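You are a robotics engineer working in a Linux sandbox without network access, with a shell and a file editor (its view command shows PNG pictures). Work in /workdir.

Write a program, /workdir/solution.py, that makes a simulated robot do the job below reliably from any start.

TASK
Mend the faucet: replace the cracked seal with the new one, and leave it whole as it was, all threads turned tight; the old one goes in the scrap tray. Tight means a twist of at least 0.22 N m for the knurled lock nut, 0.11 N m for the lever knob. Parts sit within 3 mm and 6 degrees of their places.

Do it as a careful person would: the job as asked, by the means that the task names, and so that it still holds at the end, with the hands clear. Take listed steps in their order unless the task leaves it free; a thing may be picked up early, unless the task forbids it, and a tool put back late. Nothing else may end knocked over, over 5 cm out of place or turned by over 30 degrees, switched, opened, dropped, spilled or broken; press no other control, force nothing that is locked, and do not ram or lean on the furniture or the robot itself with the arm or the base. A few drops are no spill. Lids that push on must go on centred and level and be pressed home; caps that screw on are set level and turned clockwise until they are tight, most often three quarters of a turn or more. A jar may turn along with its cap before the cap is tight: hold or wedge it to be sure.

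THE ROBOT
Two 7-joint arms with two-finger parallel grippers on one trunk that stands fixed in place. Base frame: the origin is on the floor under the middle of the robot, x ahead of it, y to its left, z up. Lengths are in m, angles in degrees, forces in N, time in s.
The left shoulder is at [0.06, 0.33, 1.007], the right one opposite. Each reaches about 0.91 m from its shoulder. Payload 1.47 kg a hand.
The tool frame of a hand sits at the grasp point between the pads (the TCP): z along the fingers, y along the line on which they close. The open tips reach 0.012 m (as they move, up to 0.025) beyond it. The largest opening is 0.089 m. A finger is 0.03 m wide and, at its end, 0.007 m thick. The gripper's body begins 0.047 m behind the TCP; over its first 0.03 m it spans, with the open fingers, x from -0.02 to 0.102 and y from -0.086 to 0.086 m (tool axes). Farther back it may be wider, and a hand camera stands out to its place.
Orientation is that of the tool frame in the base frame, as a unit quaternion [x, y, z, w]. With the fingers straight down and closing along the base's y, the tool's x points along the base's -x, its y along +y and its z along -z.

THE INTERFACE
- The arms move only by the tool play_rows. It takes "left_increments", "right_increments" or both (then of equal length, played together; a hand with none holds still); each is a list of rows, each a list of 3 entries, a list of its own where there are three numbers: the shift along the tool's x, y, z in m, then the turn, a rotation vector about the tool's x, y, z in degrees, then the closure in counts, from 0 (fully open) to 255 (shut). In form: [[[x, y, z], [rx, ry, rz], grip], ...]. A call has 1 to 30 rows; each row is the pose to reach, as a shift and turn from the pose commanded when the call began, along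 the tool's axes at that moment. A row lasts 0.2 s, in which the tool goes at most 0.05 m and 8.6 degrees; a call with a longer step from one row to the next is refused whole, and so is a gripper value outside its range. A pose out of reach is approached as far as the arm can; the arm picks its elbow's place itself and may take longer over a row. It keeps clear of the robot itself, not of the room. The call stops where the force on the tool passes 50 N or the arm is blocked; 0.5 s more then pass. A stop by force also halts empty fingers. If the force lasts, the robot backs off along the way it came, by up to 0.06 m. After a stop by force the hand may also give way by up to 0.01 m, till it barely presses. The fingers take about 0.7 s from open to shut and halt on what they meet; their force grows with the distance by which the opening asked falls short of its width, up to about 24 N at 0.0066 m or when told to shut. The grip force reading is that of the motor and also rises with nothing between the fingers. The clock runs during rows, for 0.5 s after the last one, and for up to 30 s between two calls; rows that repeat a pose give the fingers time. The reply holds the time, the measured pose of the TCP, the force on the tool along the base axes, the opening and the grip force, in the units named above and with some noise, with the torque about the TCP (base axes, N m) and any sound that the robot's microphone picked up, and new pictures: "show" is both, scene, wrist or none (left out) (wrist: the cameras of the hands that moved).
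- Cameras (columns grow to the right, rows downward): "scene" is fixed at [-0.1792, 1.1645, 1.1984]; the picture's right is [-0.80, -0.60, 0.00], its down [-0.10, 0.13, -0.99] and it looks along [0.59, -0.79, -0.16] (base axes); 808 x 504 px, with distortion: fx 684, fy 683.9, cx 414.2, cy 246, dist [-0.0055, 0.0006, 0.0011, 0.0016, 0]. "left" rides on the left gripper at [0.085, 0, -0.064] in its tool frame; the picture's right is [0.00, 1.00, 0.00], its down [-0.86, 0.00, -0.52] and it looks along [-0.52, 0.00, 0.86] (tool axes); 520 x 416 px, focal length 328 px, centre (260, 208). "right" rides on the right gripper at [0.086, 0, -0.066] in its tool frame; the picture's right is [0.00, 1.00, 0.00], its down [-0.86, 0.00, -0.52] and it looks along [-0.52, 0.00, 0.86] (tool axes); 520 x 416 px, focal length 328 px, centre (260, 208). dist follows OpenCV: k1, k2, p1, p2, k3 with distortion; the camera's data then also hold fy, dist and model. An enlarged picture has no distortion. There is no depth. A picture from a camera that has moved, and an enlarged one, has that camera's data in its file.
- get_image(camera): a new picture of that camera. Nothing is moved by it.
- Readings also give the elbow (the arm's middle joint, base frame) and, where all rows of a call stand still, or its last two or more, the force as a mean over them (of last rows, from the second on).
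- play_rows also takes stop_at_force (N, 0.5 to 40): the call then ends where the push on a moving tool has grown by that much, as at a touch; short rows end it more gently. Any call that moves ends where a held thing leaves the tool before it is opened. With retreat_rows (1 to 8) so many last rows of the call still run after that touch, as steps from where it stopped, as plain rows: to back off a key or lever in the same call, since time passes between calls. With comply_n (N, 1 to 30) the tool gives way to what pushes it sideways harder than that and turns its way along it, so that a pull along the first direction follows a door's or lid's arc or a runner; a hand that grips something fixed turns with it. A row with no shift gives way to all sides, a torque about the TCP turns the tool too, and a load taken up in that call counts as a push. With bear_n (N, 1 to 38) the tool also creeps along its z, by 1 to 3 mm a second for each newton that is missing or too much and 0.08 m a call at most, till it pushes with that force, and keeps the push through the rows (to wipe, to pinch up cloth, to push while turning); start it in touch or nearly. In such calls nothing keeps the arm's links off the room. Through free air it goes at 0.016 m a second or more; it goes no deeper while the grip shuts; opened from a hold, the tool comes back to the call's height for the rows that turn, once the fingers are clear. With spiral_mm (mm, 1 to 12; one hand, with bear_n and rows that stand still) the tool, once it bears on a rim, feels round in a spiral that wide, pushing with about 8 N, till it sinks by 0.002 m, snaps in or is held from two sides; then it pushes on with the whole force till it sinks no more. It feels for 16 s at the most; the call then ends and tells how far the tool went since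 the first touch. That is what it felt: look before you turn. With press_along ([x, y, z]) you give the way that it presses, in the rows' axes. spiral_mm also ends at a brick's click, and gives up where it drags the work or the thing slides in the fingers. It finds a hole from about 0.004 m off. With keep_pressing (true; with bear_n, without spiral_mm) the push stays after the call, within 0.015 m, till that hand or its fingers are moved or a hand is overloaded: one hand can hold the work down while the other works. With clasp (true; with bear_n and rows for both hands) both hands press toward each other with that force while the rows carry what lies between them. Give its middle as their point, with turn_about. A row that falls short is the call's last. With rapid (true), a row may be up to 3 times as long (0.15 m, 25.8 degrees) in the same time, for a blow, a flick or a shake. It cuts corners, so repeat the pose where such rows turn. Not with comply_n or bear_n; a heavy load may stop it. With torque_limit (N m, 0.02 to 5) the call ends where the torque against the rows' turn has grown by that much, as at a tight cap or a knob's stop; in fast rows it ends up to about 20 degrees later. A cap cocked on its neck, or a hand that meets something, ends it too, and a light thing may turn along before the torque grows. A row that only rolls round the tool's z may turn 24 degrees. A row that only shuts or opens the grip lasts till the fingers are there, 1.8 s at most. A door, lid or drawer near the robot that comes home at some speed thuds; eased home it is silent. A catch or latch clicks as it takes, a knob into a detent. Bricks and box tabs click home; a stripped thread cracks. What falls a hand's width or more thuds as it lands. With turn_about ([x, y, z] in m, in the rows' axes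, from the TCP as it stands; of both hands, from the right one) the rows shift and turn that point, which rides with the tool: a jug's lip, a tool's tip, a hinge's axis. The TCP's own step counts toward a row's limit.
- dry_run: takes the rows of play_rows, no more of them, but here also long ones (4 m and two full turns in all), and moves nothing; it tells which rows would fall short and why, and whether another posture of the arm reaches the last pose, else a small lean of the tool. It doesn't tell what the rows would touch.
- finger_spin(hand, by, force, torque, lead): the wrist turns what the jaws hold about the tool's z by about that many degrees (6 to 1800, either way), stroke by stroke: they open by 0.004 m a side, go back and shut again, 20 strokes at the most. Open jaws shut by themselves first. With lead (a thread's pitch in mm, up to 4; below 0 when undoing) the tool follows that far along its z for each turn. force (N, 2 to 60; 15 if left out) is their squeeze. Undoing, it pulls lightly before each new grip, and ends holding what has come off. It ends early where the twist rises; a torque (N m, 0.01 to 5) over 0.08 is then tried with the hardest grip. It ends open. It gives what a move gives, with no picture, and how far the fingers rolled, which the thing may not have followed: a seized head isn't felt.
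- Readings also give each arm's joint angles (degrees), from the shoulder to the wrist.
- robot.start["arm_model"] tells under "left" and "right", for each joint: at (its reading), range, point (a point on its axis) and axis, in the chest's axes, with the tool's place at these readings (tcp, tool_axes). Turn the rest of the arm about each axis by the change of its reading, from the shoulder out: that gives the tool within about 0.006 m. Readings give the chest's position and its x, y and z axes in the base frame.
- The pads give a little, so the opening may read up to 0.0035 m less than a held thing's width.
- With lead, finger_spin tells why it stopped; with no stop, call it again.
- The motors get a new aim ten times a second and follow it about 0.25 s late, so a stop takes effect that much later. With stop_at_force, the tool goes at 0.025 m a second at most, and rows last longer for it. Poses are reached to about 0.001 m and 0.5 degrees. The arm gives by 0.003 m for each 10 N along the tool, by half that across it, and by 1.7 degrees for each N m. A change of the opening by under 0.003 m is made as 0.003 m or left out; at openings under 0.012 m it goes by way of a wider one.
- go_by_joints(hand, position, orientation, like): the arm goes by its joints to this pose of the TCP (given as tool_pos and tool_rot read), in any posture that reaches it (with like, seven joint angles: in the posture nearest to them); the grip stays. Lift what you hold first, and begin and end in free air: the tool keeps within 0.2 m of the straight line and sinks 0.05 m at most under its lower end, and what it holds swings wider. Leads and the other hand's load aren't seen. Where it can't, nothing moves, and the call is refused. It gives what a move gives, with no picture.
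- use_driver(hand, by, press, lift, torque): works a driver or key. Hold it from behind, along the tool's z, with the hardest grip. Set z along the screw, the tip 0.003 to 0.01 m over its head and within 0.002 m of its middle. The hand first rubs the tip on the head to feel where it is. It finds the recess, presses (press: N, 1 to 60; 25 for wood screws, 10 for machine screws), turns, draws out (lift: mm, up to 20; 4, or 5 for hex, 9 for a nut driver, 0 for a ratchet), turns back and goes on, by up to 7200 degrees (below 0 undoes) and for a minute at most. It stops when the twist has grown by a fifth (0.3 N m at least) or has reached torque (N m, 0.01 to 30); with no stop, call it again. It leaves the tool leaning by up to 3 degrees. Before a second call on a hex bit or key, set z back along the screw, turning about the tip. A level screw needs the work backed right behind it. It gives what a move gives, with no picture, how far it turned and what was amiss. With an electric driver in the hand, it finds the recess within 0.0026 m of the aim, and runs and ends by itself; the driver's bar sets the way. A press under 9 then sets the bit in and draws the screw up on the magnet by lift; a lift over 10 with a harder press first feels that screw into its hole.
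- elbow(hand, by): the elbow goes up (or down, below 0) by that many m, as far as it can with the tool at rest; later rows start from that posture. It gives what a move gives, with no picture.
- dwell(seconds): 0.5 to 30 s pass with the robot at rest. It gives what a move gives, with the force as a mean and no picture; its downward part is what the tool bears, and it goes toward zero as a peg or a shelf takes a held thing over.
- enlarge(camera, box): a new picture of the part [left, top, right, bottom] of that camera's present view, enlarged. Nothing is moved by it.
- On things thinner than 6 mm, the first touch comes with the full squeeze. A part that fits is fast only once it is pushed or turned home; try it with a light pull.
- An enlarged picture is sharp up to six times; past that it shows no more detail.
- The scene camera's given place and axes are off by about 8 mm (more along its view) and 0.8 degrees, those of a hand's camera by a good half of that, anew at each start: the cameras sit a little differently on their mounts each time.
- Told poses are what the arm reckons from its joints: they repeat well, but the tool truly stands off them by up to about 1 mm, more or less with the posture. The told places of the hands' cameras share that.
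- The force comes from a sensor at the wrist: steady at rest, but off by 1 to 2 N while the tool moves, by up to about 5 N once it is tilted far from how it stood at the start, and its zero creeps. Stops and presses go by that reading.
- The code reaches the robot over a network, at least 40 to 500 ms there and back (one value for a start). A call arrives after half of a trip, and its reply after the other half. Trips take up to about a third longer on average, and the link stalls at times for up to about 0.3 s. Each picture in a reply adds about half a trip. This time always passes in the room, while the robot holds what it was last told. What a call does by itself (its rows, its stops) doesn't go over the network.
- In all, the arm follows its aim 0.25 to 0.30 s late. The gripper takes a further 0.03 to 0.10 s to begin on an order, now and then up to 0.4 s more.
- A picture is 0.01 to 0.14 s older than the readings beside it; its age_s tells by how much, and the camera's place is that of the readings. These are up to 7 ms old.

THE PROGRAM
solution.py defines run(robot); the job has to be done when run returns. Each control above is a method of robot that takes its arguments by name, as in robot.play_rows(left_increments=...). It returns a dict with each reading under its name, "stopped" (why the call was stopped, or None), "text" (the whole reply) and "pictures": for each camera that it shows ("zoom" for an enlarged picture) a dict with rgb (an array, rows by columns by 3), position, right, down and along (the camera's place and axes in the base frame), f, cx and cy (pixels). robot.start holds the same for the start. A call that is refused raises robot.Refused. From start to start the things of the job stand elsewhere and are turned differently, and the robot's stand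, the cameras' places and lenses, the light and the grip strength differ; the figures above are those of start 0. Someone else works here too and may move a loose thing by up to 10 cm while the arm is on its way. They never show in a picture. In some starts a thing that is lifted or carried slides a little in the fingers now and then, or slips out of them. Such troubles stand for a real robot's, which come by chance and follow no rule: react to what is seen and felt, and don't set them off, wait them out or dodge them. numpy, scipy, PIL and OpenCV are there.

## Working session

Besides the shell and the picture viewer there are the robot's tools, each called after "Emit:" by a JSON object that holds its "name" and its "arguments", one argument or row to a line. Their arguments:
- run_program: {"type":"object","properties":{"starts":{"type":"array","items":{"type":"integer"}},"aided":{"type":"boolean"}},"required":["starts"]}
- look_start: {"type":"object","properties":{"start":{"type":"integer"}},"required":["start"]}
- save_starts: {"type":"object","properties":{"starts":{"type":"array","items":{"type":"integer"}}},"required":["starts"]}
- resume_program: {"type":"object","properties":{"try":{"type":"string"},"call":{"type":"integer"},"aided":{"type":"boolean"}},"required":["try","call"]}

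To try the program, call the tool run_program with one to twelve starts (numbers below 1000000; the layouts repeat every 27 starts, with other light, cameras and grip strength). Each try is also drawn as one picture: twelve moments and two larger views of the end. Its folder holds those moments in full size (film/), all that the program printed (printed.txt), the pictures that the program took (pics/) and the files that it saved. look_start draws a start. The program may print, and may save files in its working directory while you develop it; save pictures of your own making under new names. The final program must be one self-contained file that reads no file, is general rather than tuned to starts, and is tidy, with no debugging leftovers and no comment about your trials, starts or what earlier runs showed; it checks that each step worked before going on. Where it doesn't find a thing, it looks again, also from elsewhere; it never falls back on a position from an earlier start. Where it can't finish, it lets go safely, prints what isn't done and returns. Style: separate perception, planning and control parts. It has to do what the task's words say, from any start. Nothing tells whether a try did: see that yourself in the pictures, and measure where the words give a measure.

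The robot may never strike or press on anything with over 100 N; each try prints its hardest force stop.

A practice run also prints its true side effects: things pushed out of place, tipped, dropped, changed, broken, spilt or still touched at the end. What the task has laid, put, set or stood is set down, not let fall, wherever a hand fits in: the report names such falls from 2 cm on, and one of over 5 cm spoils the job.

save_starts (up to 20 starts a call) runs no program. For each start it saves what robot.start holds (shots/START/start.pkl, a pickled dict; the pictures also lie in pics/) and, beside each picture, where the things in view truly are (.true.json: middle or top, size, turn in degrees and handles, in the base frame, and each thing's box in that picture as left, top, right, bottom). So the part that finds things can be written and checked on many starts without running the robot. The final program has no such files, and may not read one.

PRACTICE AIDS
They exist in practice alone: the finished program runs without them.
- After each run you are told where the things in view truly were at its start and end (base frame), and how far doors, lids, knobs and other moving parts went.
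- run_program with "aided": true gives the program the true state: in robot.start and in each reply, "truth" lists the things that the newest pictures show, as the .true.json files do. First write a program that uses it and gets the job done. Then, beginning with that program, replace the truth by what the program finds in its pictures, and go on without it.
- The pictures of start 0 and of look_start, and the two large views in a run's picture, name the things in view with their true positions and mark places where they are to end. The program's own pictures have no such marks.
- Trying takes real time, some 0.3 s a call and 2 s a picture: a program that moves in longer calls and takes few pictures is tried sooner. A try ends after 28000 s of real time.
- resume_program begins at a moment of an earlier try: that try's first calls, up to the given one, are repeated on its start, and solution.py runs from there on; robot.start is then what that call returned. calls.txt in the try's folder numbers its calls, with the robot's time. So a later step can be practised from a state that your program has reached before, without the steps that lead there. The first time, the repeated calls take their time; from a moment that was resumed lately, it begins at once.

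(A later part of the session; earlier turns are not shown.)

```bash
cd /workdir/dev; sed -n 561,1112p src/f_job.py
```

```text
            if not self.hand.close_on(part, pose):
                return False
            arm.roll(-180, part.pitch / 2)
            if self.comes_free():
                trace('free after', stroke + 1)
                return True
            self.hand.release(part.width + 0.013)
        raise Failure(f"the {part.name} does not come off its thread")

    def lift_off(self, part):
        """Lifts the part off the post, if it is there. Returns whether the jaws got hold of it."""
        arm, hand, seat = self.arm, self.hand, self.bench.seat(part)
        yaw = self.lever_side() if part is LEVER else self.outward - 90 * bool(part.pitch)
        arm.jaws(part.width + 0.024)
        self.over_post(yaw)
        arm.feel(grip_pose(part, seat.origin, yaw), 8, 0.005)
        for _ in range(3):
            if not (self.unscrew(part) if part.pitch else hand.close_on(part, seat)):
                arm.jaws(part.width + 0.024)
                self.over_post(yaw)
                return False
            rise = self.clear - (arm.aim * hand.hold.pose).origin[2]
            if not arm.feel_along(UP * rise, 10, 0.005) or hand.has_dropped():
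                return True
            hand.release()
            arm.feel(grip_pose(part, seat.origin, yaw), 8, 0.005)
        raise Failure(f"the {part.name} does not come off")

    def lay_aside(self, part, near):
        """Brings the part to a bare place of the table: from the post, or from where it has fallen near that point."""
        hand, bench = self.hand, self.bench
        for _ in range(6):
            held = bench.is_at_post(near) and self.lift_off(part)
            if not held and (pose := hand.find(part, near)):
                if pose.origin[2] < bench.foot[2] + 0.01 and not bench.is_in_tray(pose.origin):
                    return
                held = hand.take(part)
            if held and hand.set_down():
                return
            if not held and part not in bench.places and bench.is_at_post(near):
                break
            near = hand.left_at.origin if held else bench.foot
        raise Failure(f"the {part.name} has been lost")

    # ---- the spout

    def grip_spout(self, seat, height):
        """Takes the spout by its tube, `height` over its seat or down on it. Returns at which height that is."""
        arm, hand, guess = self.arm, self.hand, seat.shifted(UP * height)
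        bodies = [(POST, Pose(self.bench.foot))]
        for _ in range(3):
            arm.jaws(0.045)
            hand.go((guess * SPOUT_HELD.inverse()).shifted(UP * 0.07))
            view, guesses = arm.look(), (guess, seat) if height > 0.025 else (guess,)
            fit = best_of(fit_yaw(view, TUBE, pose, 25, bodies) for pose in guesses)
            trace('tube', [fit_yaw(view, TUBE, pose, 25, bodies).score for pose in guesses])
            trace('spout', fit.pose, fit.score)
            if fit.score < 0.2:
                raise Failure("the spout is not to be seen where it was left")
            guess = fit.pose
            grasp = guess * SPOUT_HELD.inverse()
            arm.move(grasp.shifted(UP * 0.04))
            if not arm.feel(grasp, 5, 0.004) and hand.close_on(SPOUT, guess):
                hand.hold.pose = SPOUT_HELD
                return guess.origin[2] - seat.origin[2]
        raise Failure("the spout cannot be gripped")

    def remeasure_spout(self):
        """Updates how the spout sits in the jaws, where it swings at the lightest knock. Returns its pose."""
        hand = self.hand
        if hand.has_dropped():
            raise Slipped("the spout has slipped out of the fingers")
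        last = self.arm.pose * hand.hold.pose
        shape, cost = (FREE_SPOUT, 0.02) if last.origin[2] > self.top_over(last) + 0.008 else (SPOUT.shape, 0.06)
        fit = hand.measure(0.006, 7, shape, cost)
        if fit.score < 0.42:
            fit = best_of((fit, hand.measure(0.03, 15, shape, 0.06)))
        if fit.score < 0.2:
            raise Failure("it cannot be made out how the spout sits in the fingers")
        hand.hold.pose = fit.pose
        return self.arm.pose * fit.pose

    def top_over(self, seat):
        """The height at which the post or the peg ends."""
        return self.bench.foot[2] + (POST_TOP if self.bench.is_at_post(seat.origin) else PEG_TOP)

    def lift_spout(self, seat):
        """Draws the held spout off the post or the peg."""
        arm, hand, top = self.arm, self.hand, self.top_over(seat)
        for _ in range(5):
            pose = self.remeasure_spout()
            if pose.origin[2] > top + 0.008:
                return
            level = upright(pose.origin, pose.yaw)
            if pose.lean > 2.5:
                arm.feel(hand.hold.tool_at(level), 6, 0.002)
            arm.feel_along(UP * (top + 0.016 - pose.origin[2]), 12, 0.004)
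        raise Failure("the spout does not come off")

    def enter_spout(self, seat):
        """Carries the held spout over the post or the peg, and lowers it until its bore is on the close fit there."""
        arm, hand = self.arm, self.hand
        entry = self.bench.foot[2] + (SHOULDER - 0.001 if self.bench.is_at_post(seat.origin) else PEG_TOP - 0.002)
        leaning = seat.nudged(swivel(0.5 * np.cross(heading(seat.yaw), UP)))

        def tool_for(z, offset):
            return hand.hold.tool_at(Pose(at_height(seat.origin + turn("z", seat.yaw) @ offset, z), leaning.axes))

        hand.go(hand.hold.tool_at(Pose(at_height(seat.origin, self.top_over(seat) + 0.02), seat.axes)))
        for offset in search_pattern(0.0007) * 2:
            z = self.remeasure_spout().origin[2]
            if z > entry + 0.008:
                arm.move(tool_for(z + 0.002, offset))
                arm.feel(tool_for(entry + 0.004, offset), 3, 0.004)
                if self.remeasure_spout().origin[2] > entry + 0.008:
                    continue
            arm.move(tool_for(entry + 0.003, offset))
            arm.feel(tool_for(entry - 0.012, offset), 3.5, 0.001)
            z = (arm.pose * hand.hold.pose).origin[2]
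            trace('enter spout', z - entry, offset * 1000, arm.force)
            if hand.has_dropped() or (z < entry - 0.008 and (z := self.remeasure_spout().origin[2]) < entry - 0.005):
                trace('entered', z - entry)
                return
            arm.rise_to(arm.aim.origin[2] + entry + 0.004 - z)
        raise Failure("the spout does not go on")

    def seat_spout(self, seat):
        """Pushes the entered spout down; where it sticks, eases the side load and lifts its tube a little."""
        arm, hand = self.arm, self.hand
        arm.rest()
        free = arm.force
        for _ in range(6):
            hub = arm.aim * hand.hold.pose
            arm.feel_along(UP * (seat.origin[2] - 0.002 - hub.origin[2]), 7, 0.0025)
            hub = arm.pose * hand.hold.pose
            trace('seat spout', hub.origin[2] - seat.origin[2], arm.force - free)
            if hub.origin[2] < seat.origin[2] + 0.002 or hand.has_dropped():
                return
            ease = 0.00025 * (arm.force - free) * [1, 1, 0] + UP * 0.001
            tube_up = swivel(0.7 * np.cross(heading(seat.yaw), UP), hub.to_world([0, 0, 0.02]) - arm.aim.origin)
            arm.play([arm.aim.nudged(tube_up).shifted(ease)] * 2)

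    def spout_height(self, seat):
        """How far over its seat the spout with its top seal is seen from over its tube, or None."""
        above = seat * SPOUT_HELD.inverse()
        self.hand.go(Pose(at_height(above.origin, max(above.origin[2] + 0.07, self.arm.aim.origin[2])), above.axes))
        view = self.arm.look_at(seat.origin + UP * 0.075, 0.06)
        bodies = [(POST, Pose(self.bench.foot))]
        fit = fit_shape(view, SPOUT.shape, seat.shifted(UP * 0.034), [slide(UP * 0.038), *level_slides(0.001)], bodies,
                        accept=lambda pose: has_colour(view, SPOUT, pose, bodies))
        trace('spout height', (fit.pose.origin - seat.origin) * 1000, fit.score)
        return fit.pose.origin[2] - seat.origin[2] if fit.score > 0.2 else None

    def settle_top_seal(self):
        """Where the top seal has caught on the post's shoulder, centres it from two sides so that it slides down."""
        arm, bench = self.arm, self.bench
        for side in (45, -45, 45, -45):
            yaw = self.outward + wrap(bench.spout_yaw + side - self.outward, 180)
            height = self.height_on_post(TOP_SEAL, yaw)
            if height is not None and height < 0.004:
                return
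            arm.jaws(0.066)
            arm.feel(grip_pose(GLIDE, bench.seat(GLIDE).origin, yaw), 4, 0.005)
            arm.jaws(0)
            arm.jaws(0.066)
        self.over_post()

    def move_spout(self, source, target):
        """Moves the spout to the other seat, anew where it slides back, sticks or leaves its top seal behind."""
        arm, hand, bench = self.arm, self.hand, self.bench
        seat, height = source, 0.0
        for _ in range(7):
            apart = self.grip_spout(seat, height) < height - 0.02
            with suppress(Slipped):
                if seat is source or apart:
                    self.lift_spout(seat)
                    self.enter_spout(target)
                self.seat_spout(target)
            hand.release(0.045)
            seat = bench.places[SPOUT] = min(source, target, key=lambda one: span(one.origin, hand.left_at.origin))
            arm.rise_to(arm.aim.origin[2] + 0.05)
            height = self.spout_height(seat)
            if (height is None or height > 0.004) and bench.is_at_post(seat.origin):
                self.settle_top_seal()
                height = self.spout_height(seat)
            if need(height, "the spout with its top seal is not to be seen") < 0.004 and seat is target:
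                return
        raise Failure("the spout does not go down to its seat")

    def park_spout(self):
        arm, bench = self.arm, self.bench
        seat = need(self.planner.peg_pose(), "the spout cannot be set on its peg")
        for rise in (0.07, 0.12, 0.17):
            self.hand.go((seat * SPOUT_HELD.inverse()).shifted(UP * rise))
            fit = fit_shape(arm.look_at(bench.peg + UP * 0.05, 0.055), PEG, upright(bench.peg, bench.yaw),
                            level_slides(0.02), contrast=0.06)
            trace('peg', fit.pose, fit.score)
            if fit.score > 0.2:
                bench.peg = fit.pose.origin
                self.move_spout(bench.seat(SPOUT), upright(bench.peg + UP * PEG_FOOT, seat.yaw))
                return
        raise Failure("the peg is not to be seen")

    def return_spout(self):
        seat = self.bench.on_post(SPOUT.seat, self.bench.spout_yaw + DRAG)
        self.hand.go((seat * SPOUT_HELD.inverse()).shifted(UP * 0.095))
        self.move_spout(self.bench.places[SPOUT], upright(self.sight_post() + UP * SPOUT.seat, seat.yaw))
        self.bench.places[SPOUT] = seat
        self.settle_top_seal()

    def spout_error(self, yaw):
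        """By how much the spout is seen to be turned from that yaw."""
        places = self.bench.places
        self.stand_back(places[SPOUT].origin)
        fit = fit_yaw(self.arm.look(), TUBE, places[SPOUT], 40)
        trace('spout yaw', fit.pose.yaw, fit.score)
        if fit.score < 0.2:
            raise Failure("the spout is not to be seen")
        places[SPOUT] = fit.pose
        return wrap(fit.pose.yaw - yaw)

    def swivel_spout(self, yaw, tolerance=0.7):
        """Swivels the loose spout to that yaw."""
        arm, places = self.arm, self.bench.places
        for _ in range(4):
            error = self.spout_error(yaw)
            if abs(error) < tolerance:
                return
            grasps = swivel_grasps(places[SPOUT], -error - 0.3 * np.sign(error))
            arm.jaws(0.045)
            self.hand.go(grasps[0].shifted(UP * 0.04))
            if not arm.feel(grasps[0], 5, 0.004):
                arm.jaws(0)
                arm.play(grasps[1:], stop_at_force=8)
                trace('swivelled', error, arm.stop_reason[:30], arm.force)
                places[SPOUT] = upright(places[SPOUT].origin, azimuth(arm.pose.origin - places[SPOUT].origin))
            arm.jaws(0.045)
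            arm.rise_to(arm.aim.origin[2] + 0.07)

    def uncover(self, part):
        """Moves a part from under the spout, which is unlocked and swivelled for that. Returns whether it can be."""
        hand, bench, opening = self.hand, self.bench, self.hand.opening_for(part)
        if (angle := self.planner.spout_aside(part, opening)) is None:
            return False
        home, hand.uncover = bench.places[SPOUT], None
        trace('uncover', part.name, bench.places[part], angle)
        fitted = [one for one in (KNOB, LEVER, DOME, NUT)
                  if one in bench.places and bench.is_at_post(bench.places[one].origin)]
        for one in fitted:
            self.lay_aside(one, bench.foot)
        self.swivel_spout(home.yaw + (self.planner.spout_aside(part, opening) or angle), 3)
        if any(hand.take(part) for _ in range(3)):
            hand.set_down(keep_off=home.to_world([tube_point(distance) for distance in (0.1, 0.14, 0.18)]))
        self.swivel_spout(home.yaw)
        hand.uncover = self.uncover
        if fitted:
            self.lock_spout()
        for one in reversed(fitted[:-1]):
            self.put_back(one)
        return True

    # ---- the seals

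    def steep_approach(self, yaw):
        """Brings the steeply tilted, open hand over the post. Returns where the post stands for it."""
        above = grip_pose(OLD_SEAL, self.bench.foot + UP * 0.2, yaw, STEEP).shifted(UP * 0.03)
        self.hand.go(tool_pose(above.origin, yaw, 30))
        self.arm.move(above)
        self.arm.move(above.shifted(-UP * 0.07))
        return self.sight_post()

    def cock_on_shoulder(self, push):
        """Lets the held ring, which is around the thread, hang aslant on the post's shoulder."""
        arm = self.arm
        arm.feel_along(push * 0.007, 2.5, 0.001)
        trace('side', arm.pose.origin, arm.stop_reason[:20])
        arm.feel_along(-UP * 0.012, 2, 0.001)
        trace('shoulder', arm.pose.origin, arm.stop_reason[:20])
        self.hand.release(0.062)

    def hang_old_seal(self, foot, yaw):
        """Lifts the cracked seal from its seat and hangs it on the post's shoulder. Returns whether it was there."""
        arm, seat = self.arm, Pose(foot + UP * OLD_SEAL.seat)
        grasp = grip_pose(OLD_SEAL, seat.origin, yaw, STEEP, lift=-0.002)
        arm.move(Pose(at_height(grasp.origin, arm.aim.origin[2]), grasp.axes))
        arm.move(grasp.shifted(UP * 0.02))
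        arm.feel(grasp, 4, 0.002)
        trace('at old seal', (arm.pose.origin - grasp.origin) * 1000, arm.joints)
        if not self.hand.close_on(OLD_SEAL, seat):
            arm.jaws(0.062)
            return False
        arm.feel_along(UP * 0.081, 10, 0.005)
        self.cock_on_shoulder(-heading(yaw))
        return True

    def lift_old_seal(self, yaw):
        """Lifts the cracked seal off the post, with a new grip on the way. Returns whether the jaws got hold of it."""
        arm, hand, forward = self.arm, self.hand, heading(yaw)
        arm.jaws(0.062)
        foot = self.steep_approach(yaw)
        cocked, axes = foot - 0.0015 * forward + UP * (SHOULDER - 0.003), tool_axes(yaw, 42)
        for _ in range(4):
            was_seated = self.hang_old_seal(foot, yaw)
            arm.feel(Pose(cocked - axes @ [0.003, 0, 0.003], axes), 8, 0.004)
            if hand.close_on(OLD_SEAL, Pose(cocked)):
                arm.feel_along(0.002 * forward + UP * 0.012, 10, 0.002)
                arm.move(arm.aim.shifted(UP * 0.1), step=0.015)
                trace('old seal up', arm.width)
                hand.hold = Hold(OLD_SEAL, Pose([-0.005, 0, 0.017], tool_axes(0, 25).T), max(arm.width, 0.02))
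                return True
            arm.jaws(0.062)
            if not was_seated:
                break
        self.leave_post(yaw)
        return False

    def scrap_old_seal(self):
        """Brings the cracked seal to the tray: by way of the table and the other hand, if the tray is too far off."""
        bench, scrapper = self.bench, self.hand
        yaw = need(self.planner.steep_yaw(), "the hand cannot get at the cracked seal")
        self.hand.find_tray()
        for _ in range(7):
            hand = scrapper if OLD_SEAL in bench.places else self.hand
            held = hand.take(OLD_SEAL) if OLD_SEAL in bench.places else self.lift_old_seal(yaw)
            try:
                laid = held and hand.lay_in_tray()
            except OutOfReach:
                laid, scrapper = False, hand.other
                if hand.set_down(scrapper):
                    continue
            floor = bench.tray.shifted(UP * TRAY_FLOOR)
            if laid and find_lying(hand.arm.look_at(floor.origin, 0.07), OLD_SEAL, floor, 0.028):
                return
            pose = hand.find(OLD_SEAL, hand.left_at.origin if held else bench.foot)
            if bench.is_in_tray(pose.origin) if pose else laid:
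                return
        raise Failure("the cracked seal cannot be brought to the scrap tray")

    def leave_post(self, yaw):
        """Takes the steeply tilted hand up and away from the post."""
        self.arm.rise_to(self.clear + 0.03)
        self.arm.move(tool_pose(self.arm.aim.origin + UP * 0.01, yaw, 30))

    def hang_new_seal(self, yaw):
        """Fetches the new seal and hangs it on the post's shoulder, where it can be gripped from the side."""
        if self.hand.fetch(NEW_SEAL, upright(at_height(self.bench.foot, self.clear + 0.004), yaw)):
            self.arm.feel(self.hand.hold.tool_at(self.bench.on_post(SHOULDER + 0.004, yaw)), 3, 0.004)
            trace('new seal at thread', self.arm.pose.origin, self.arm.width, self.arm.stop_reason[:20])
            self.cock_on_shoulder(heading(yaw))
        else:
            self.steep_approach(yaw)

    def slide_seal_down(self, entry, seated):
        """Feels the held seal over the shoulder and takes it down the post. Returns whether it has got past the top."""
        arm = self.arm
        arm.rest()
        free = arm.force
        for offset in search_pattern(0.0008, 1)[:3]:
            arm.feel(entry.shifted(offset), 4, 0.001)
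            arm.feel(entry.shifted(offset - UP * 0.016), 9, 0.001)
            trace('new seal in', offset * 1000, (arm.pose.origin - entry.origin) * 1000, arm.force - free)
            if arm.pose.origin[2] < entry.origin[2] - 0.013:
                break
            arm.rise_to(entry.origin[2])
        else:
            return False
        for _ in range(5):
            arm.play([arm.aim.shifted(0.0003 * (arm.force - free) * [1, 1, 0])] * 2)
            arm.feel_along(UP * (seated.origin[2] - arm.aim.origin[2]), 7, 0.003)
            trace('new seal down', (arm.pose.origin - seated.origin) * 1000, arm.force - free)
            if arm.pose.origin[2] < seated.origin[2] + 0.005:
                break
        return arm.pose.origin[2] < entry.origin[2] - 0.025

    def lower_new_seal(self, foot, yaw):
        """Takes the seal where it hangs, if it does, and carries it down; one that is held askew is hung up anew."""
        arm, hand = self.arm, self.hand
        seat = Pose(foot + UP * NEW_SEAL.seat)
        seated = grip_pose(NEW_SEAL, seat.origin, yaw, STEEP, lift=-0.001)
        entry = seated.shifted(UP * (SHOULDER + 0.004 - NEW_SEAL.seat))
        middle, axes = seated.to_local(seat.origin + UP * 0.0045), tool_axes(yaw, 48)
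        hanging = Pose(foot + 0.0015 * heading(yaw) + UP * (SHOULDER - 0.003) - axes @ middle, axes)
        for _ in range(4):
            arm.feel(hanging, 8, 0.004)
            if not hand.close_on(NEW_SEAL, seat):
                break
            arm.feel_along(UP * 0.006, 5, 0.002)
            arm.feel(entry, 6, 0.002)
            if self.slide_seal_down(entry, seated):
                hand.release(0.062)
                arm.rise_to(arm.aim.origin[2] + 0.017)
                return
            trace('hang anew')
            arm.feel(hanging.shifted(UP * 0.012 - 0.0015 * heading(yaw)), 12, 0.002)
            self.cock_on_shoulder(heading(yaw))
        arm.jaws(0.062)
        arm.move(entry.shifted(UP * 0.012))

    def press_seal_home(self, foot, yaw):
        """Presses on the seal from above with half open jaws. Returns how far over its seat it is felt."""
        arm = self.arm
        on_top = grip_pose(NEW_SEAL, foot + UP * NEW_SEAL.seat, yaw, STEEP, lift=NEW_SEAL.shape.height)
        arm.move(Pose(at_height(on_top.origin, arm.aim.origin[2]), on_top.axes))
        arm.jaws(0.044)
        arm.feel(on_top.shifted(-UP * 0.012), 10, 0.003)
        height = arm.pose.origin[2] - on_top.origin[2]
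        trace('pressed', height * 1000, arm.force, arm.stop_reason[:20])
        arm.rise_to(arm.pose.origin[2] + 0.006)
        arm.jaws(0.062)
        return height

    def fit_new_seal(self):
        yaw = need(self.planner.steep_yaw(), "the hand cannot get at the seal's seat")
        self.arm.jaws(0.062)
        foot, height = self.steep_approach(yaw), -np.inf
        for _ in range(5):
            if height < 0:
                self.leave_post(yaw)
                self.hang_new_seal(yaw)
            self.lower_new_seal(foot, yaw)
            height = self.press_seal_home(foot, yaw)
            if abs(height) < 0.004:
                self.leave_post(yaw)
                return
        raise Failure("the new seal does not go down to its seat")

    # ---- building up

    def lower_onto_post(self, part, yaw, rest):
        """Lowers the held part until it is `rest` over its seat, feeling round where it catches."""
        arm, hand = self.arm, self.hand
        seat = self.bench.seat(part).origin
        for offset in search_pattern(0.0007):
            goal = hand.hold.tool_at(upright(seat + offset, yaw))
            arm.move(Pose(at_height(goal.origin, arm.aim.origin[2]), goal.axes))
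            arm.feel(goal.shifted(-UP * 0.003), 4, 0.0025)
            if rest + 0.002 < arm.pose.origin[2] - goal.origin[2] < part.catch - 0.002:
                arm.feel_along(-UP * (arm.pose.origin[2] - goal.origin[2] + 0.002), 10, 0.002)
            height = arm.pose.origin[2] - goal.origin[2]
            trace('lowered', part.name, offset * 1000, height * 1000, arm.force)
            if hand.has_dropped():
                return False
            if height < rest + 0.002:
                return True
            arm.rise_to(arm.aim.origin[2] + 0.003)
        return False

    def start_thread(self, part):
        """Turns the held part half a turn under a light push. Returns whether its thread has then taken."""
        self.arm.roll(170, -part.pitch / 2 - 0.001)
        trace('started', self.arm.force, self.arm.torque)
        return not self.comes_free()

    def bears_twist(self, part):
        """Whether the part holds out against well over its twist; the pads may first slide to its flats."""
        arm, hand, seat = self.arm, self.hand, self.bench.seat(part)
        arm.move(grip_pose(part, seat.origin, self.outward + 30))
        arm.rest()
        zero, twists = arm.torque[2], [0.0]
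        if not hand.close_on(part, seat):
            arm.jaws(part.width + 0.013)
            return False
        while len(twists) < 55 and twists[-1] < 1.4 * part.twist:
            arm.roll(0.6)
            moving = arm.torque[2]
            arm.rest()
            twists.append(min(moving, arm.torque[2]) - zero)
        trace('twists', np.round(twists, 2))
        hand.release()
        return twists[-1] >= 1.4 * part.twist

    def screw_down(self, part, height):
        """Screws on the part, which is `height` over its seat. Returns whether it gets tight."""
        arm, seat, tight = self.arm, self.bench.seat(part), False
        for _ in range(8):
            arm.jaws(part.width + 0.013)
            arm.roll(wrap(tool_angles(arm.aim.axes)[0] - self.outward) - 30, step=20, free=True)
            arm.move(grip_pose(part, seat.origin + UP * height, self.outward + 30))
            if tight and self.bears_twist(part):
                return True
            rolled = arm.spin(720, part.pitch, 1.4 * part.twist)
            height, tight = max(0.0, height - rolled / 360 * part.pitch), bool(arm.stop_reason)
            trace('spin', rolled, height * 1000, arm.pose.origin, arm.joints[6], arm.stop_reason)
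            if "on nothing" in arm.stop_reason:
                break
        return False

    def fasten(self, part, yaw, height):
        """Screws down the part if it has a thread. Returns whether it is then in place."""
        if part.pitch and not self.screw_down(part, height):
            return False
        self.bench.places[part] = self.bench.seat(part)
        return not self.stands_proud(part, yaw if part is LEVER else self.outward)

    def put_back(self, part):
        arm, hand, bench = self.arm, self.hand, self.bench
        yaw = bench.lever_yaw if part is LEVER else self.outward + 30 * bool(part.pitch)
        for _ in range(5):
            near = bench.foot
            if hand.fetch(part, upright(at_height(bench.foot, self.clear), yaw)):
                if self.lower_onto_post(part, yaw, TURNS * part.pitch) and (not part.pitch or self.start_thread(part)):
                    hand.release()
                    if self.fasten(part, yaw, (TURNS - 0.5) * part.pitch):
                        return
                else:
                    arm.rise_to(self.clear + 0.03)
                    hand.set_down()
                    near = hand.left_at.origin
            self.lay_aside(part, near)
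        raise Failure(f"the {part.name} does not go on")

    def reach_for_nut(self, yaw):
        self.arm.jaws(NUT.width + 0.013)
        self.over_post(yaw)
        self.arm.feel(grip_pose(NUT, self.bench.seat(NUT).origin, yaw), 8, 0.004)

    def lock_spout(self):
        """Puts back the lock nut so that it locks the spout turned as it was found."""
        yaw = self.bench.spout_yaw
        self.swivel_spout(yaw + DRAG)
        self.put_back(NUT)
        for _ in range(2):
            if abs(self.spout_error(yaw)) < 1.6:
                return
            self.reach_for_nut(self.outward - 90)
            if not self.hand.close_on(NUT, self.bench.seat(NUT)):
                raise Failure("the lock nut cannot be gripped")
            self.arm.roll(-180, NUT.pitch / 2)
            self.hand.release()
            self.over_post()
            self.swivel_spout(yaw + DRAG / 2)
            self.reach_for_nut(self.outward)
            if not self.fasten(NUT, self.outward, NUT.pitch / 2):
                raise Failure("the lock nut does not get tight")


def run(robot):
    repair, steps = None, [("all of the repair",)]
    try:
        repair = Repair(*Survey(robot).run())
        steps = repair.steps()
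        while steps:
            _, step, *arguments = steps[0]
            trace('=====', steps[0][0])
            step(*arguments)
            steps.pop(0)
        print("The faucet is mended.")
    except (Failure, robot.Refused) as trouble:
        print(f"Stopped: {trouble}. Not done: " + "; ".join(step[0] for step in steps) + ".")
        for hand in (repair.hand, repair.hand.other) if repair else ():
            with suppress(Failure, robot.Refused):
                hand.let_go()
```

View /workdir/runs/083_start4066/film.png

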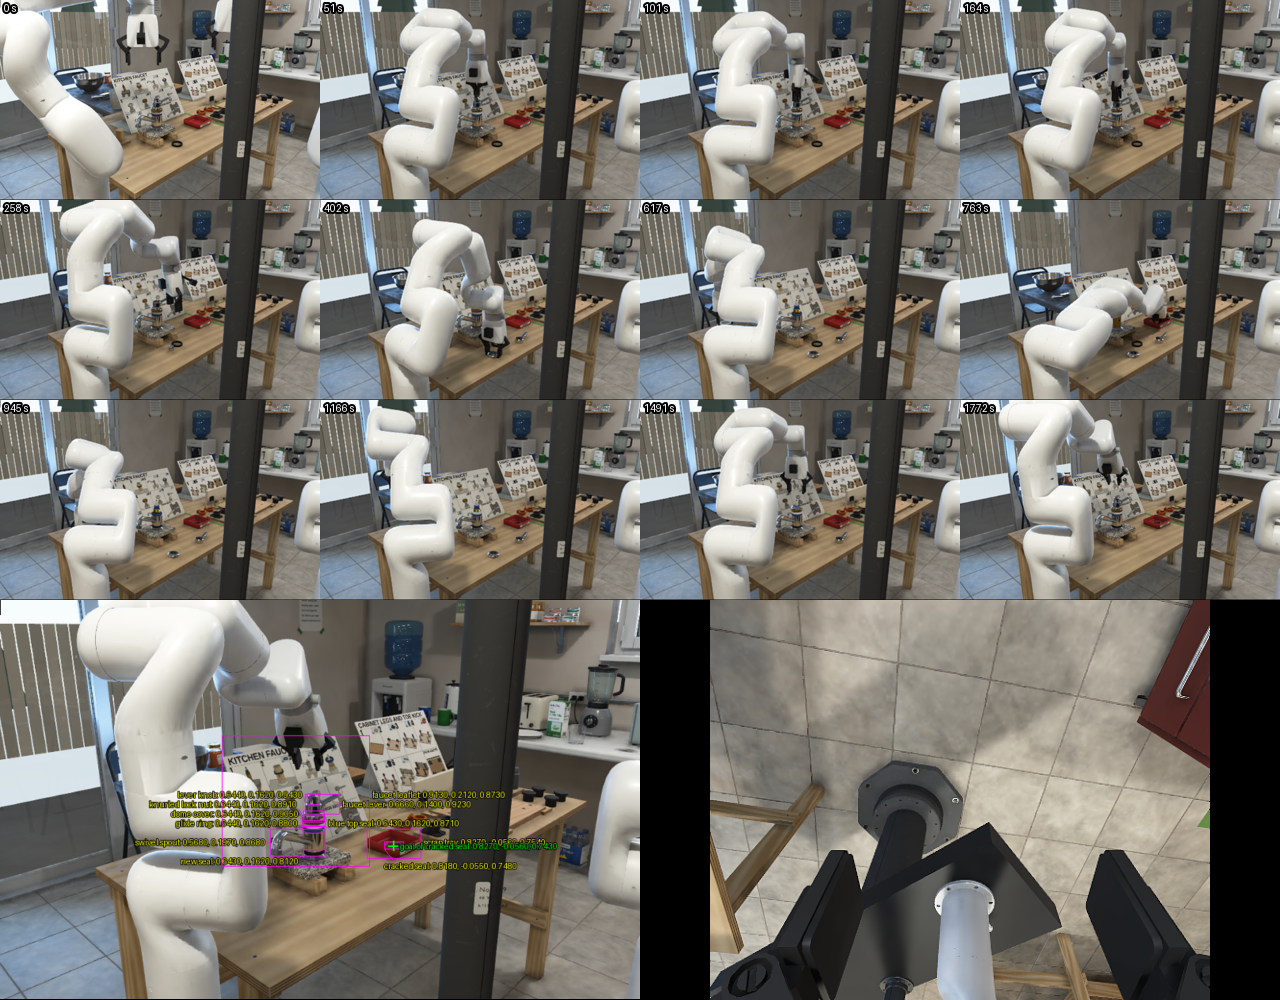

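```bash
cd /workdir/dev; cat t_mc.py; cat lastpics.py; cat off.py | head -60; cat src/a_base.py | sed -n 1,130p
```

```text
"""planner Monte Carlo with a kinematic stand-in for the arm: t_mc.py kind first count"""
from off import *
import sys,types,traceback,collections,time
from multiprocessing import Pool
NAMES=sorted(d.split('/')[-2] for k in ('054','057','063','071') for d in glob.glob(f'/workdir/runs/{k}_*/log.pkl'))
RUNS={}
class FakeArm(Arm):
    def __init__(s,chain,cam,pose,world):
        s.chain,s.camera,s.aim,s.pose,s.world=chain,cam,pose,pose,world; s.width,s.squeeze,s.lost_at,s.stop_reason=FULL_OPENING,5,None,''; s.joints=np.zeros(7); s.robot=types.SimpleNamespace(Refused=KeyError); s.force=np.zeros(3); s.worst=99
    def _to(s,goal):
        m=s.chain.solve(s.chain.line(s.aim,goal,(.25,.5,.75,1)))[1]
        if m[-1]==-99 and s.chain.solve([goal.shifted(-.012*unit(goal.origin-s.chain.shoulder))])[1][0]==-99: s.world['unreach'].append((goal.origin.round(3),tool_angles(goal.axes).round(),traceback.extract_stack()[-4].name))
        s.aim=s.pose=goal
    def move(s,goal,step=0,slack=0): s._to(goal)
    def feel(s,goal,force,step=0):
        s._to(goal); return False
    def jaws(s,o):
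        s.width=max(o,s.world['width']) if o<=SOFT_GRIP else o
    def lift_elbow(s): pass
    def play(s,path,**k): s._to(path[-1])
    def look(s): return types.SimpleNamespace(tool=s.aim,pose=s.aim)
    def look_at(s,*a): return s.look()
class FakeHand(Hand):
    def measure(s,*a): return Fit(s.hold.pose,1)
    def _pick_out(s,part,view,point):
        w=s.arm.world
        if span(point,w['pose'].origin)>.17: return None
        if near:=s.planner.viewpoint(w['pose'].origin,.19,slanted=True):
            s.go(near); s.bench.places[w['form']]=w['pose']; return w['form']
    def tip_over(s):
        super().tip_over(); s.arm.world['form']=s.arm.world['part']
    def release(s,opening=None):
        super().release(opening); s.arm.world['pose']=upright(at_height(s.left_at.origin,s.bench.foot[2]),s.left_at.yaw); s.arm.world['ev'].append('set')
    def _draw_out(s,part):
        r=super()._draw_out(part)
        if r: s.arm.world['pose']=s.bench.places[part]; s.arm.world['ev'].append('drag')
        return r
    def pass_over(s,part):
        s.arm.world['ev'].append('pass'); return super().pass_over(part)
    def find_tray(s):
        for _ in s._sweep(s.bench.tray.origin,.36): return s.bench.tray
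class FakeRepair(Repair):
    def spout_error(s,yaw):
        s.stand_back(s.bench.places[SPOUT].origin); s.arm.world['ev'].append('look'); return wrap(s.bench.places[SPOUT].yaw-yaw)
    def lay_aside(s,part,near):
        w=s.arm.world; keep=dict(w); seat=s.bench.places.pop(part); yaw=s.lever_side() if part is LEVER else s.outward; s.over_post(yaw)
        pose=upright(at_height(seat.origin,s.clear),seat.yaw if part is LEVER else yaw); s.arm.move(grip_pose(part,pose.origin,yaw)); s.arm.width=part.width
        s.hand.hold=Hold(part,s.arm.aim.inverse()*pose,part.width); w['width']=part.width; s.hand.set_down(); w.update(keep)
    def lock_spout(s): s.put_back(NUT)
    def put_back(s,part):
        w=s.arm.world; keep=dict(w); w.update(pose=s.bench.places[part],width=part.width)
        s.hand.fetch(part,upright(at_height(s.bench.foot,s.clear),s.bench.lever_yaw if part is LEVER else s.outward+30*bool(part.pitch))); s.hand.hold=None; s.bench.places[part]=s.bench.seat(part); w.update(keep)
STEPS={'put back the glide ring':GLIDE,'put back the knurled lock nut':NUT,'put back the dome cover':DOME,'put back the faucet lever':LEVER,'put back the lever knob':KNOB,'fit the new seal':NEW_SEAL,'put the cracked seal in the scrap tray':OLD_SEAL}
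def scenario(a,show=False):
    kind,seed=a; rng=np.random.default_rng(seed)
    while True:
        name=NAMES[rng.integers(len(NAMES))]; R=RUNS.get(name) or RUNS.setdefault(name,Run(name))
        calls={pickle.loads(v)['step']:k for k,v in R.S['extra'].items()}
        step={'seal':'fit the new seal','tray':'put the cracked seal in the scrap tray'}.get(kind) or list(STEPS)[rng.integers(6 if kind=='near' else 7)]
        if step in calls: break
    b=R.bench(calls[step]); b.table.revise=lambda *a:None; part=STEPS[step]; st=R.log[0][2]
    chest=Pose(st['chest position'],np.array(st['chest axes']).T); form=part
    old=b.places.pop(part,None)
    for _ in range(999):
        if kind=='tray':
            p=b.tray.shifted(rng.uniform(.03,.1)*heading(rng.uniform(0,360))); keep,b.tray=b.tray,None
            ok=clearance(np.array([[[*p.origin,.065]]]),b.blocks())[0]>0 and np.mean(b.table.room_at(circle(p,.05,0))>0)+np.mean(np.linalg.norm(circle(p,.05,0)-keep.origin,axis=1)<.075)>.9; b.tray=p if ok else keep
            pose=p
        else:
            centre=old.origin if kind=='seal' and old else b.foot
            pose=upright(at_height(centre+(rng.uniform(.03,.1) if kind=='seal' else np.sqrt(rng.uniform(.055**2,.135**2)) if kind=='near' else rng.uniform(.07,.25))*heading(rng.uniform(0,360)),b.foot[2]),rng.uniform(-180,180))
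            if kind=='drop' and part in FALLEN and rng.random()<.25: form=FALLEN[part][rng.integers(len(FALLEN[part]))]
            else: form=part
            balls=placed(part_balls(form),[pose])*[1,1,0,1]
            blocks=b.blocks(SPOUT)
            if kind=='near':
                if np.all(np.abs(upright(b.foot,b.yaw).to_local(pose.origin)[:2])<(.075,.055)): ok=False; continue
                blocks=blocks[1:]
            ok=clearance(balls,blocks)[0]>-.002 and (b.table.surrounds(pose.origin) or span(pose.origin,b.foot)<.15) and span(pose.origin,[.06,.33])<.83
        if ok: break
    world=dict(pose=pose,form=form,part=part,width=part.width if not part.rubber else .04,ev=[],unreach=[])
    chains=[Chain(st['arm_model'][s],chest) for s in (R.side,'right' if R.side=='left' else 'left')]
    idle_cam=HandCamera(pic(R.dir+'/pics/000_right.png'),Pose(st['right_tool_pos'],Rotation.from_quat(st['right_tool_rot']).as_matrix()))
    arm=FakeArm(chains[0],R.cam,tool_pose(b.foot+UP*.26,chains[0].outward(b.foot)),world); R.cam.error=.001; idle=FakeArm(chains[1],idle_cam,chains[1].waiting_pose(),world)
    main.Hand=FakeHand; main.find_lying=lambda *a,**k:world['pose']; main.shows_tray=lambda *a:True
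    rep=FakeRepair(arm,idle,b); hand=rep.hand; t=time.time(); res='ok'
    try:
        if part is OLD_SEAL:
            if kind=='tray':
                yaw=rep.planner.steep_yaw()
                def lift(yaw):
                    arm.aim=arm.pose=tool_pose(b.foot+UP*.255,yaw,42); hand.hold=Hold(OLD_SEAL,Pose([-0.005,0,0.017],tool_axes(0,25).T),.03); arm.width=.03; return True
                rep.lift_old_seal=lift
            else: hand.find(part,pose.origin)
            rep.scrap_old_seal()
        else:
            hand.find(part,(old or pose).origin)
            yaw=b.lever_yaw if part is LEVER else rep.planner.steep_yaw() if part is NEW_SEAL else rep.outward+30*bool(part.pitch)
            hand.fetch(part,upright(at_height(b.foot,rep.clear),yaw))
    except Failure as e:
        res=str(e).replace(form.name,'X').replace(part.name,'X')+' @'+'>'.join(f.name for f in traceback.extract_tb(e.__traceback__)[1:-1])
        if show: traceback.print_exc()
    return dict(seed=seed,name=name,res=res,form=form.name,at=pose.origin[:2].round(3),local=upright(b.foot,b.yaw).to_local(pose.origin)[:2].round(3),ev=world['ev'],unreach=world['unreach'],t=time.time()-t,**(dict(rep=rep) if show else {}))
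if __name__=='__main__':
    kind,first,count=sys.argv[1],int(sys.argv[2]),int(sys.argv[3])
    with Pool(2) as p: out=p.map(scenario,[(kind,s) for s in range(first,first+count)],4)
    pickle.dump(out,open(f'/tmp/mc_{kind}.pkl','wb'))
    print(kind,len(out),'mean t',np.mean([o['t'] for o in out]).round(1),'unreach',sum(bool(o['unreach']) for o in out),collections.Counter(tuple(o['ev']) for o in out).most_common(6))
    for res,n in collections.Counter(o['res'] for o in out).most_common():
        print(n,res)
        if res!='ok':
            for o in [o for o in out if o['res']==res][:30]: print('     ',o['seed'],o['form'],o['at'],o['local'],o['ev'])
import sys,glob,json,cv2,numpy as np
d,n,out=sys.argv[1],int(sys.argv[2]),sys.argv[3]
end=int(sys.argv[4]) if len(sys.argv)>4 else None
fs=sorted(glob.glob(f'/workdir/runs/{d}/pics/*.png'),key=lambda f:int(f.split('/')[-1].split('_')[0]))
fs=fs[:end][-n:]
ims=[]
for f in fs:
    im=cv2.resize(cv2.imread(f),(260,208),interpolation=cv2.INTER_AREA)
    j=json.load(open(f[:-4]+'.json'))
    cv2.putText(im,f.split('/')[-1][:-4],(2,12),0,0.4,(0,255,255),1)
    cv2.putText(im,str(np.round(j['position'],3)),(2,204),0,0.4,(0,255,255),1)
    ims.append(im)
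while len(ims)%6: ims.append(ims[0]*0)
cv2.imwrite(out,np.vstack([np.hstack(ims[i:i+6]) for i in range(0,len(ims),6)]))
"""offline helpers"""
import main,pickle,glob,json,re
from main import *
from mont import mont
np.set_printoptions(precision=4,suppress=True,linewidth=200,legacy='1.25')
def verbose(on=True): main.trace=(lambda *a: print('   ',*[f'{x:.4g}' if isinstance(x,float) else f'<{x.origin.round(4)} yaw {x.yaw:.1f} lean {x.lean:.1f}>' if isinstance(x,Pose) else x for x in a])) if on else (lambda *a:None)
def pic(path):
    d=json.load(open(path.replace('.png','.json'))); d['rgb']=cv2.imread(path)[:,:,::-1].copy(); return d
def camera_of(start):
    d=pickle.load(open(f'/workdir/shots/{start}/start.pkl','rb'))
    return HandCamera(d['pictures']['left'],Pose(d['left_tool_pos'],Rotation.from_quat(d['left_tool_rot']).as_matrix()))
def draw(view,items,bodies=(),zoom=1):
    im=np.ascontiguousarray(cv2.resize(view.rgb[:,:,::-1].astype(np.uint8),None,fx=zoom,fy=zoom,interpolation=cv2.INTER_CUBIC))
    for shape,pose,*col in items:
        P,D=shape.edges(pose.to_local(view.pose.origin)); W=pose.to_world(P); ok=~hidden(view,W,[(shape,pose),*bodies])
        for u in (view.project(W[ok])+.5)*zoom-.5: cv2.circle(im,(int(u[0]*16),int(u[1]*16)),16,col[0] if col else (0,255,0),-1,cv2.LINE_AA,4)
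    return im
def rim_map(items,rs,zs,arc=None):
    """items: (view,pose); mean edge support of circles (r,z) in mm"""
    M=np.zeros((len(zs),len(rs))); a=np.linspace(0,360,120,endpoint=False)
    for v,pose in items:
        aa=a if arc is None else azimuth(pose.to_local(v.pose.origin))+np.linspace(*arc,60)
        for i,r in enumerate(rs):
            M[:,i]+=edge_support(v,r/1000*heading(aa),heading(aa+90),pose,np.array([slide(pose.axes[:,2]*z/1000) for z in zs]),1,.12)
    return M/len(items)
def rim_peaks(M,rs,zs,n=10):
    pk=np.argwhere(ndimage.maximum_filter(M,7)==M); pk=sorted(pk,key=lambda p:-M[tuple(p)])[:n]
    return [(round(float(rs[j]),1),round(float(zs[i]),1),round(float(M[i,j]),2)) for i,j in pk]
PARTS={p.name:p for p in (KNOB,LEVER,DOME,NUT,GLIDE,TOP_SEAL,OLD_SEAL,NEW_SEAL,SPOUT)}
class Run:
    """a run's log: R.view(call) gives the calibrated View of that call's picture"""
    def __init__(s,name):
        s.dir=(glob.glob(f'/workdir/runs/{name}')+glob.glob(f'/workdir/runs/{name}*'))[0]; s.S=pickle.load(open(s.dir+'/log.pkl','rb')); s.log=s.S['log']
        st=s.log[0][2]; s.state=pickle.loads(s.S['extra'][min(s.S['extra'])]) if s.S['extra'] else None
        s.side=s.state['side'] if s.state else 'left'
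        s.cam=HandCamera(pic(s.dir+f'/pics/000_{s.side}.png'),Pose(st[s.side+'_tool_pos'],Rotation.from_quat(st[s.side+'_tool_rot']).as_matrix()))
        if s.state: s.cam.mount=Pose(*s.state['mount']); s.cam.wood=s.state['wood']; s.foot=s.state['foot']
        files=sorted(f for f in glob.glob(s.dir+'/pics/*.png') if not f.split('/')[-1].startswith('000')); files.sort(key=lambda f:int(f.split('/')[-1].split('_')[0]))
        calls=[i for i,l in enumerate(s.log) if i and l[2].get('pictures')]
        s.files=dict(zip(calls,files[-len(calls):]))
    def view(s,n):
        w=[l[2][s.side+'_gripper_width'] for l in s.log[:n+1] if s.side+'_gripper_width' in l[2]][-1]
        return s.cam.view(pic(s.files[n]),w)
    def truth(s,n): return {t['name']:t for t in s.log[n][2].get('truth') or []}
    def bench(s,n):
        d=pickle.loads(s.S['extra'][max(k for k in s.S['extra'] if k<=n)]); b=Bench(d['foot'],TableMap(d['foot']),*d['yaws'],d['peg'],d['tray'] and Pose(*d['tray']),{PARTS[k]:Pose(*v) for k,v in d['places'].items()})
        b.table.bare=d['bare']; b.table._update(); return b
def known_views(runs,part):
    """(kind,view,pose) with the part at a known height"""
    out=[]
    for R in runs:
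        txt=open(R.dir+'/trace.txt').read().split('\n'); last=None
        for i,l in enumerate(txt):
            m=re.match(rf'\[(\d+) \d+s\] lying {part.name} <\[(.*?)\] yaw (\S+) .*> (\S+) True',l)
            if m and int(m[1])>45: last=upright(np.array(m[2].split(),float),float(m[3])); out.append(('far',R.view(int(m[1])),last))
            m=re.match(rf'\[(\d+) \d+s\] grip {part.name}',l)
            if m:
                n=int(m[1])+1
                if any(x.startswith(f'[{n} ') and 'held' in x for x in txt[i:i+9]):
                    v=R.view(n)
"""Mend the faucet: strip it, swap the cracked seal for the new one, build it up again.

Parts of this file: geometry, shapes of the things, perception, planning, control, skills, the job.
Lengths are in m, angles in degrees, forces in N.
"""
from contextlib import suppress
from dataclasses import dataclass, field, replace

import cv2
import numpy as np
from scipy import ndimage
from scipy.optimize import least_squares
from scipy.spatial.transform import Rotation


class Failure(Exception):
    """A step cannot be completed."""


class Slipped(Failure):
    """The held part has left the fingers."""


class OutOfReach(Failure):
    """This arm cannot get to the place."""


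# =============================================================================
# Geometry
# =============================================================================

UP = np.array([0.0, 0.0, 1.0])
FULL_OPENING = 0.0888
PAD_HALF_WIDTH = 0.015


def unit(vectors):
    vectors = np.asarray(vectors, float)
    return vectors / np.maximum(np.linalg.norm(vectors, axis=-1, keepdims=True), 1e-12)


def wrap(angle, period=360.0):
    return (angle + period / 2) % period - period / 2


def heading(angle):
    """Level unit vector(s) with the given azimuth."""
    angle = np.radians(angle)
    return np.stack([np.cos(angle), np.sin(angle), np.zeros_like(angle)], -1)


def azimuth(vector):
    return float(np.degrees(np.arctan2(vector[1], vector[0])))


def span(a, b):
    """Level distance between two points."""
    return float(np.hypot(a[0] - b[0], a[1] - b[1]))


def at_height(point, z):
    return np.array([point[0], point[1], z], float)


def turn(axis, angle):
    return Rotation.from_euler(axis, angle, degrees=True).as_matrix()


def tool_axes(yaw, tilt=0.0, roll=0.0):
    """Tool orientation: the camera side faces `yaw`, the fingers swing toward it by `tilt`."""
    return turn("z", yaw) @ turn("x", roll) @ np.diag([1.0, -1.0, -1.0]) @ turn("y", tilt)


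def tool_angles(axes):
    """Yaw, tilt and roll of a tool orientation."""
    yaw = azimuth(axes[:, 1]) + 90
    roll = -np.degrees(np.arcsin(np.clip(axes[2, 1], -1, 1)))
    rest = tool_axes(yaw, 0, roll).T @ axes
    return np.array([wrap(yaw), np.degrees(np.arctan2(rest[0, 2], rest[0, 0])), roll])


def tip_reach(opening):
    """How far the fingertips reach beyond the TCP at this opening."""
    return np.sqrt(0.055 ** 2 - (opening / 2 - 0.0089) ** 2) - 0.03004


class Pose:
    """A place and an orientation; `a * b` is b given in the frame a."""

    def __init__(self, origin=(0, 0, 0), axes=None):
        self.origin = np.array(origin, float)
        self.axes = np.eye(3) if axes is None else np.array(axes, float)

    def __mul__(self, other):
        return Pose(self.origin + self.axes @ other.origin, self.axes @ other.axes)

    def inverse(self):
        return Pose(-self.axes.T @ self.origin, self.axes.T)

    def to_world(self, points):
        return np.asarray(points, float) @ self.axes.T + self.origin

    def to_local(self, points):
        return (np.asarray(points, float) - self.origin) @ self.axes

    def shifted(self, shift):
        return Pose(self.origin + shift, self.axes)

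    def nudged(self, twist):
        """Shifted by twist[:3] and turned about its own origin by the rotation vector twist[3:]."""
        rotation = Rotation.from_rotvec(twist[3:], degrees=True).as_matrix()
        return Pose(self.origin + twist[:3], rotation @ self.axes)

    @property
    def yaw(self):
        return azimuth(self.axes[:, 0])

    @property
    def lean(self):
        return float(np.degrees(np.arccos(np.clip(self.axes[2, 2], -1, 1))))


def upright(origin, yaw=0.0):
    return Pose(origin, turn("z", yaw))


def tool_pose(origin, yaw, tilt=0.0):
    return Pose(origin, tool_axes(yaw, tilt))
```

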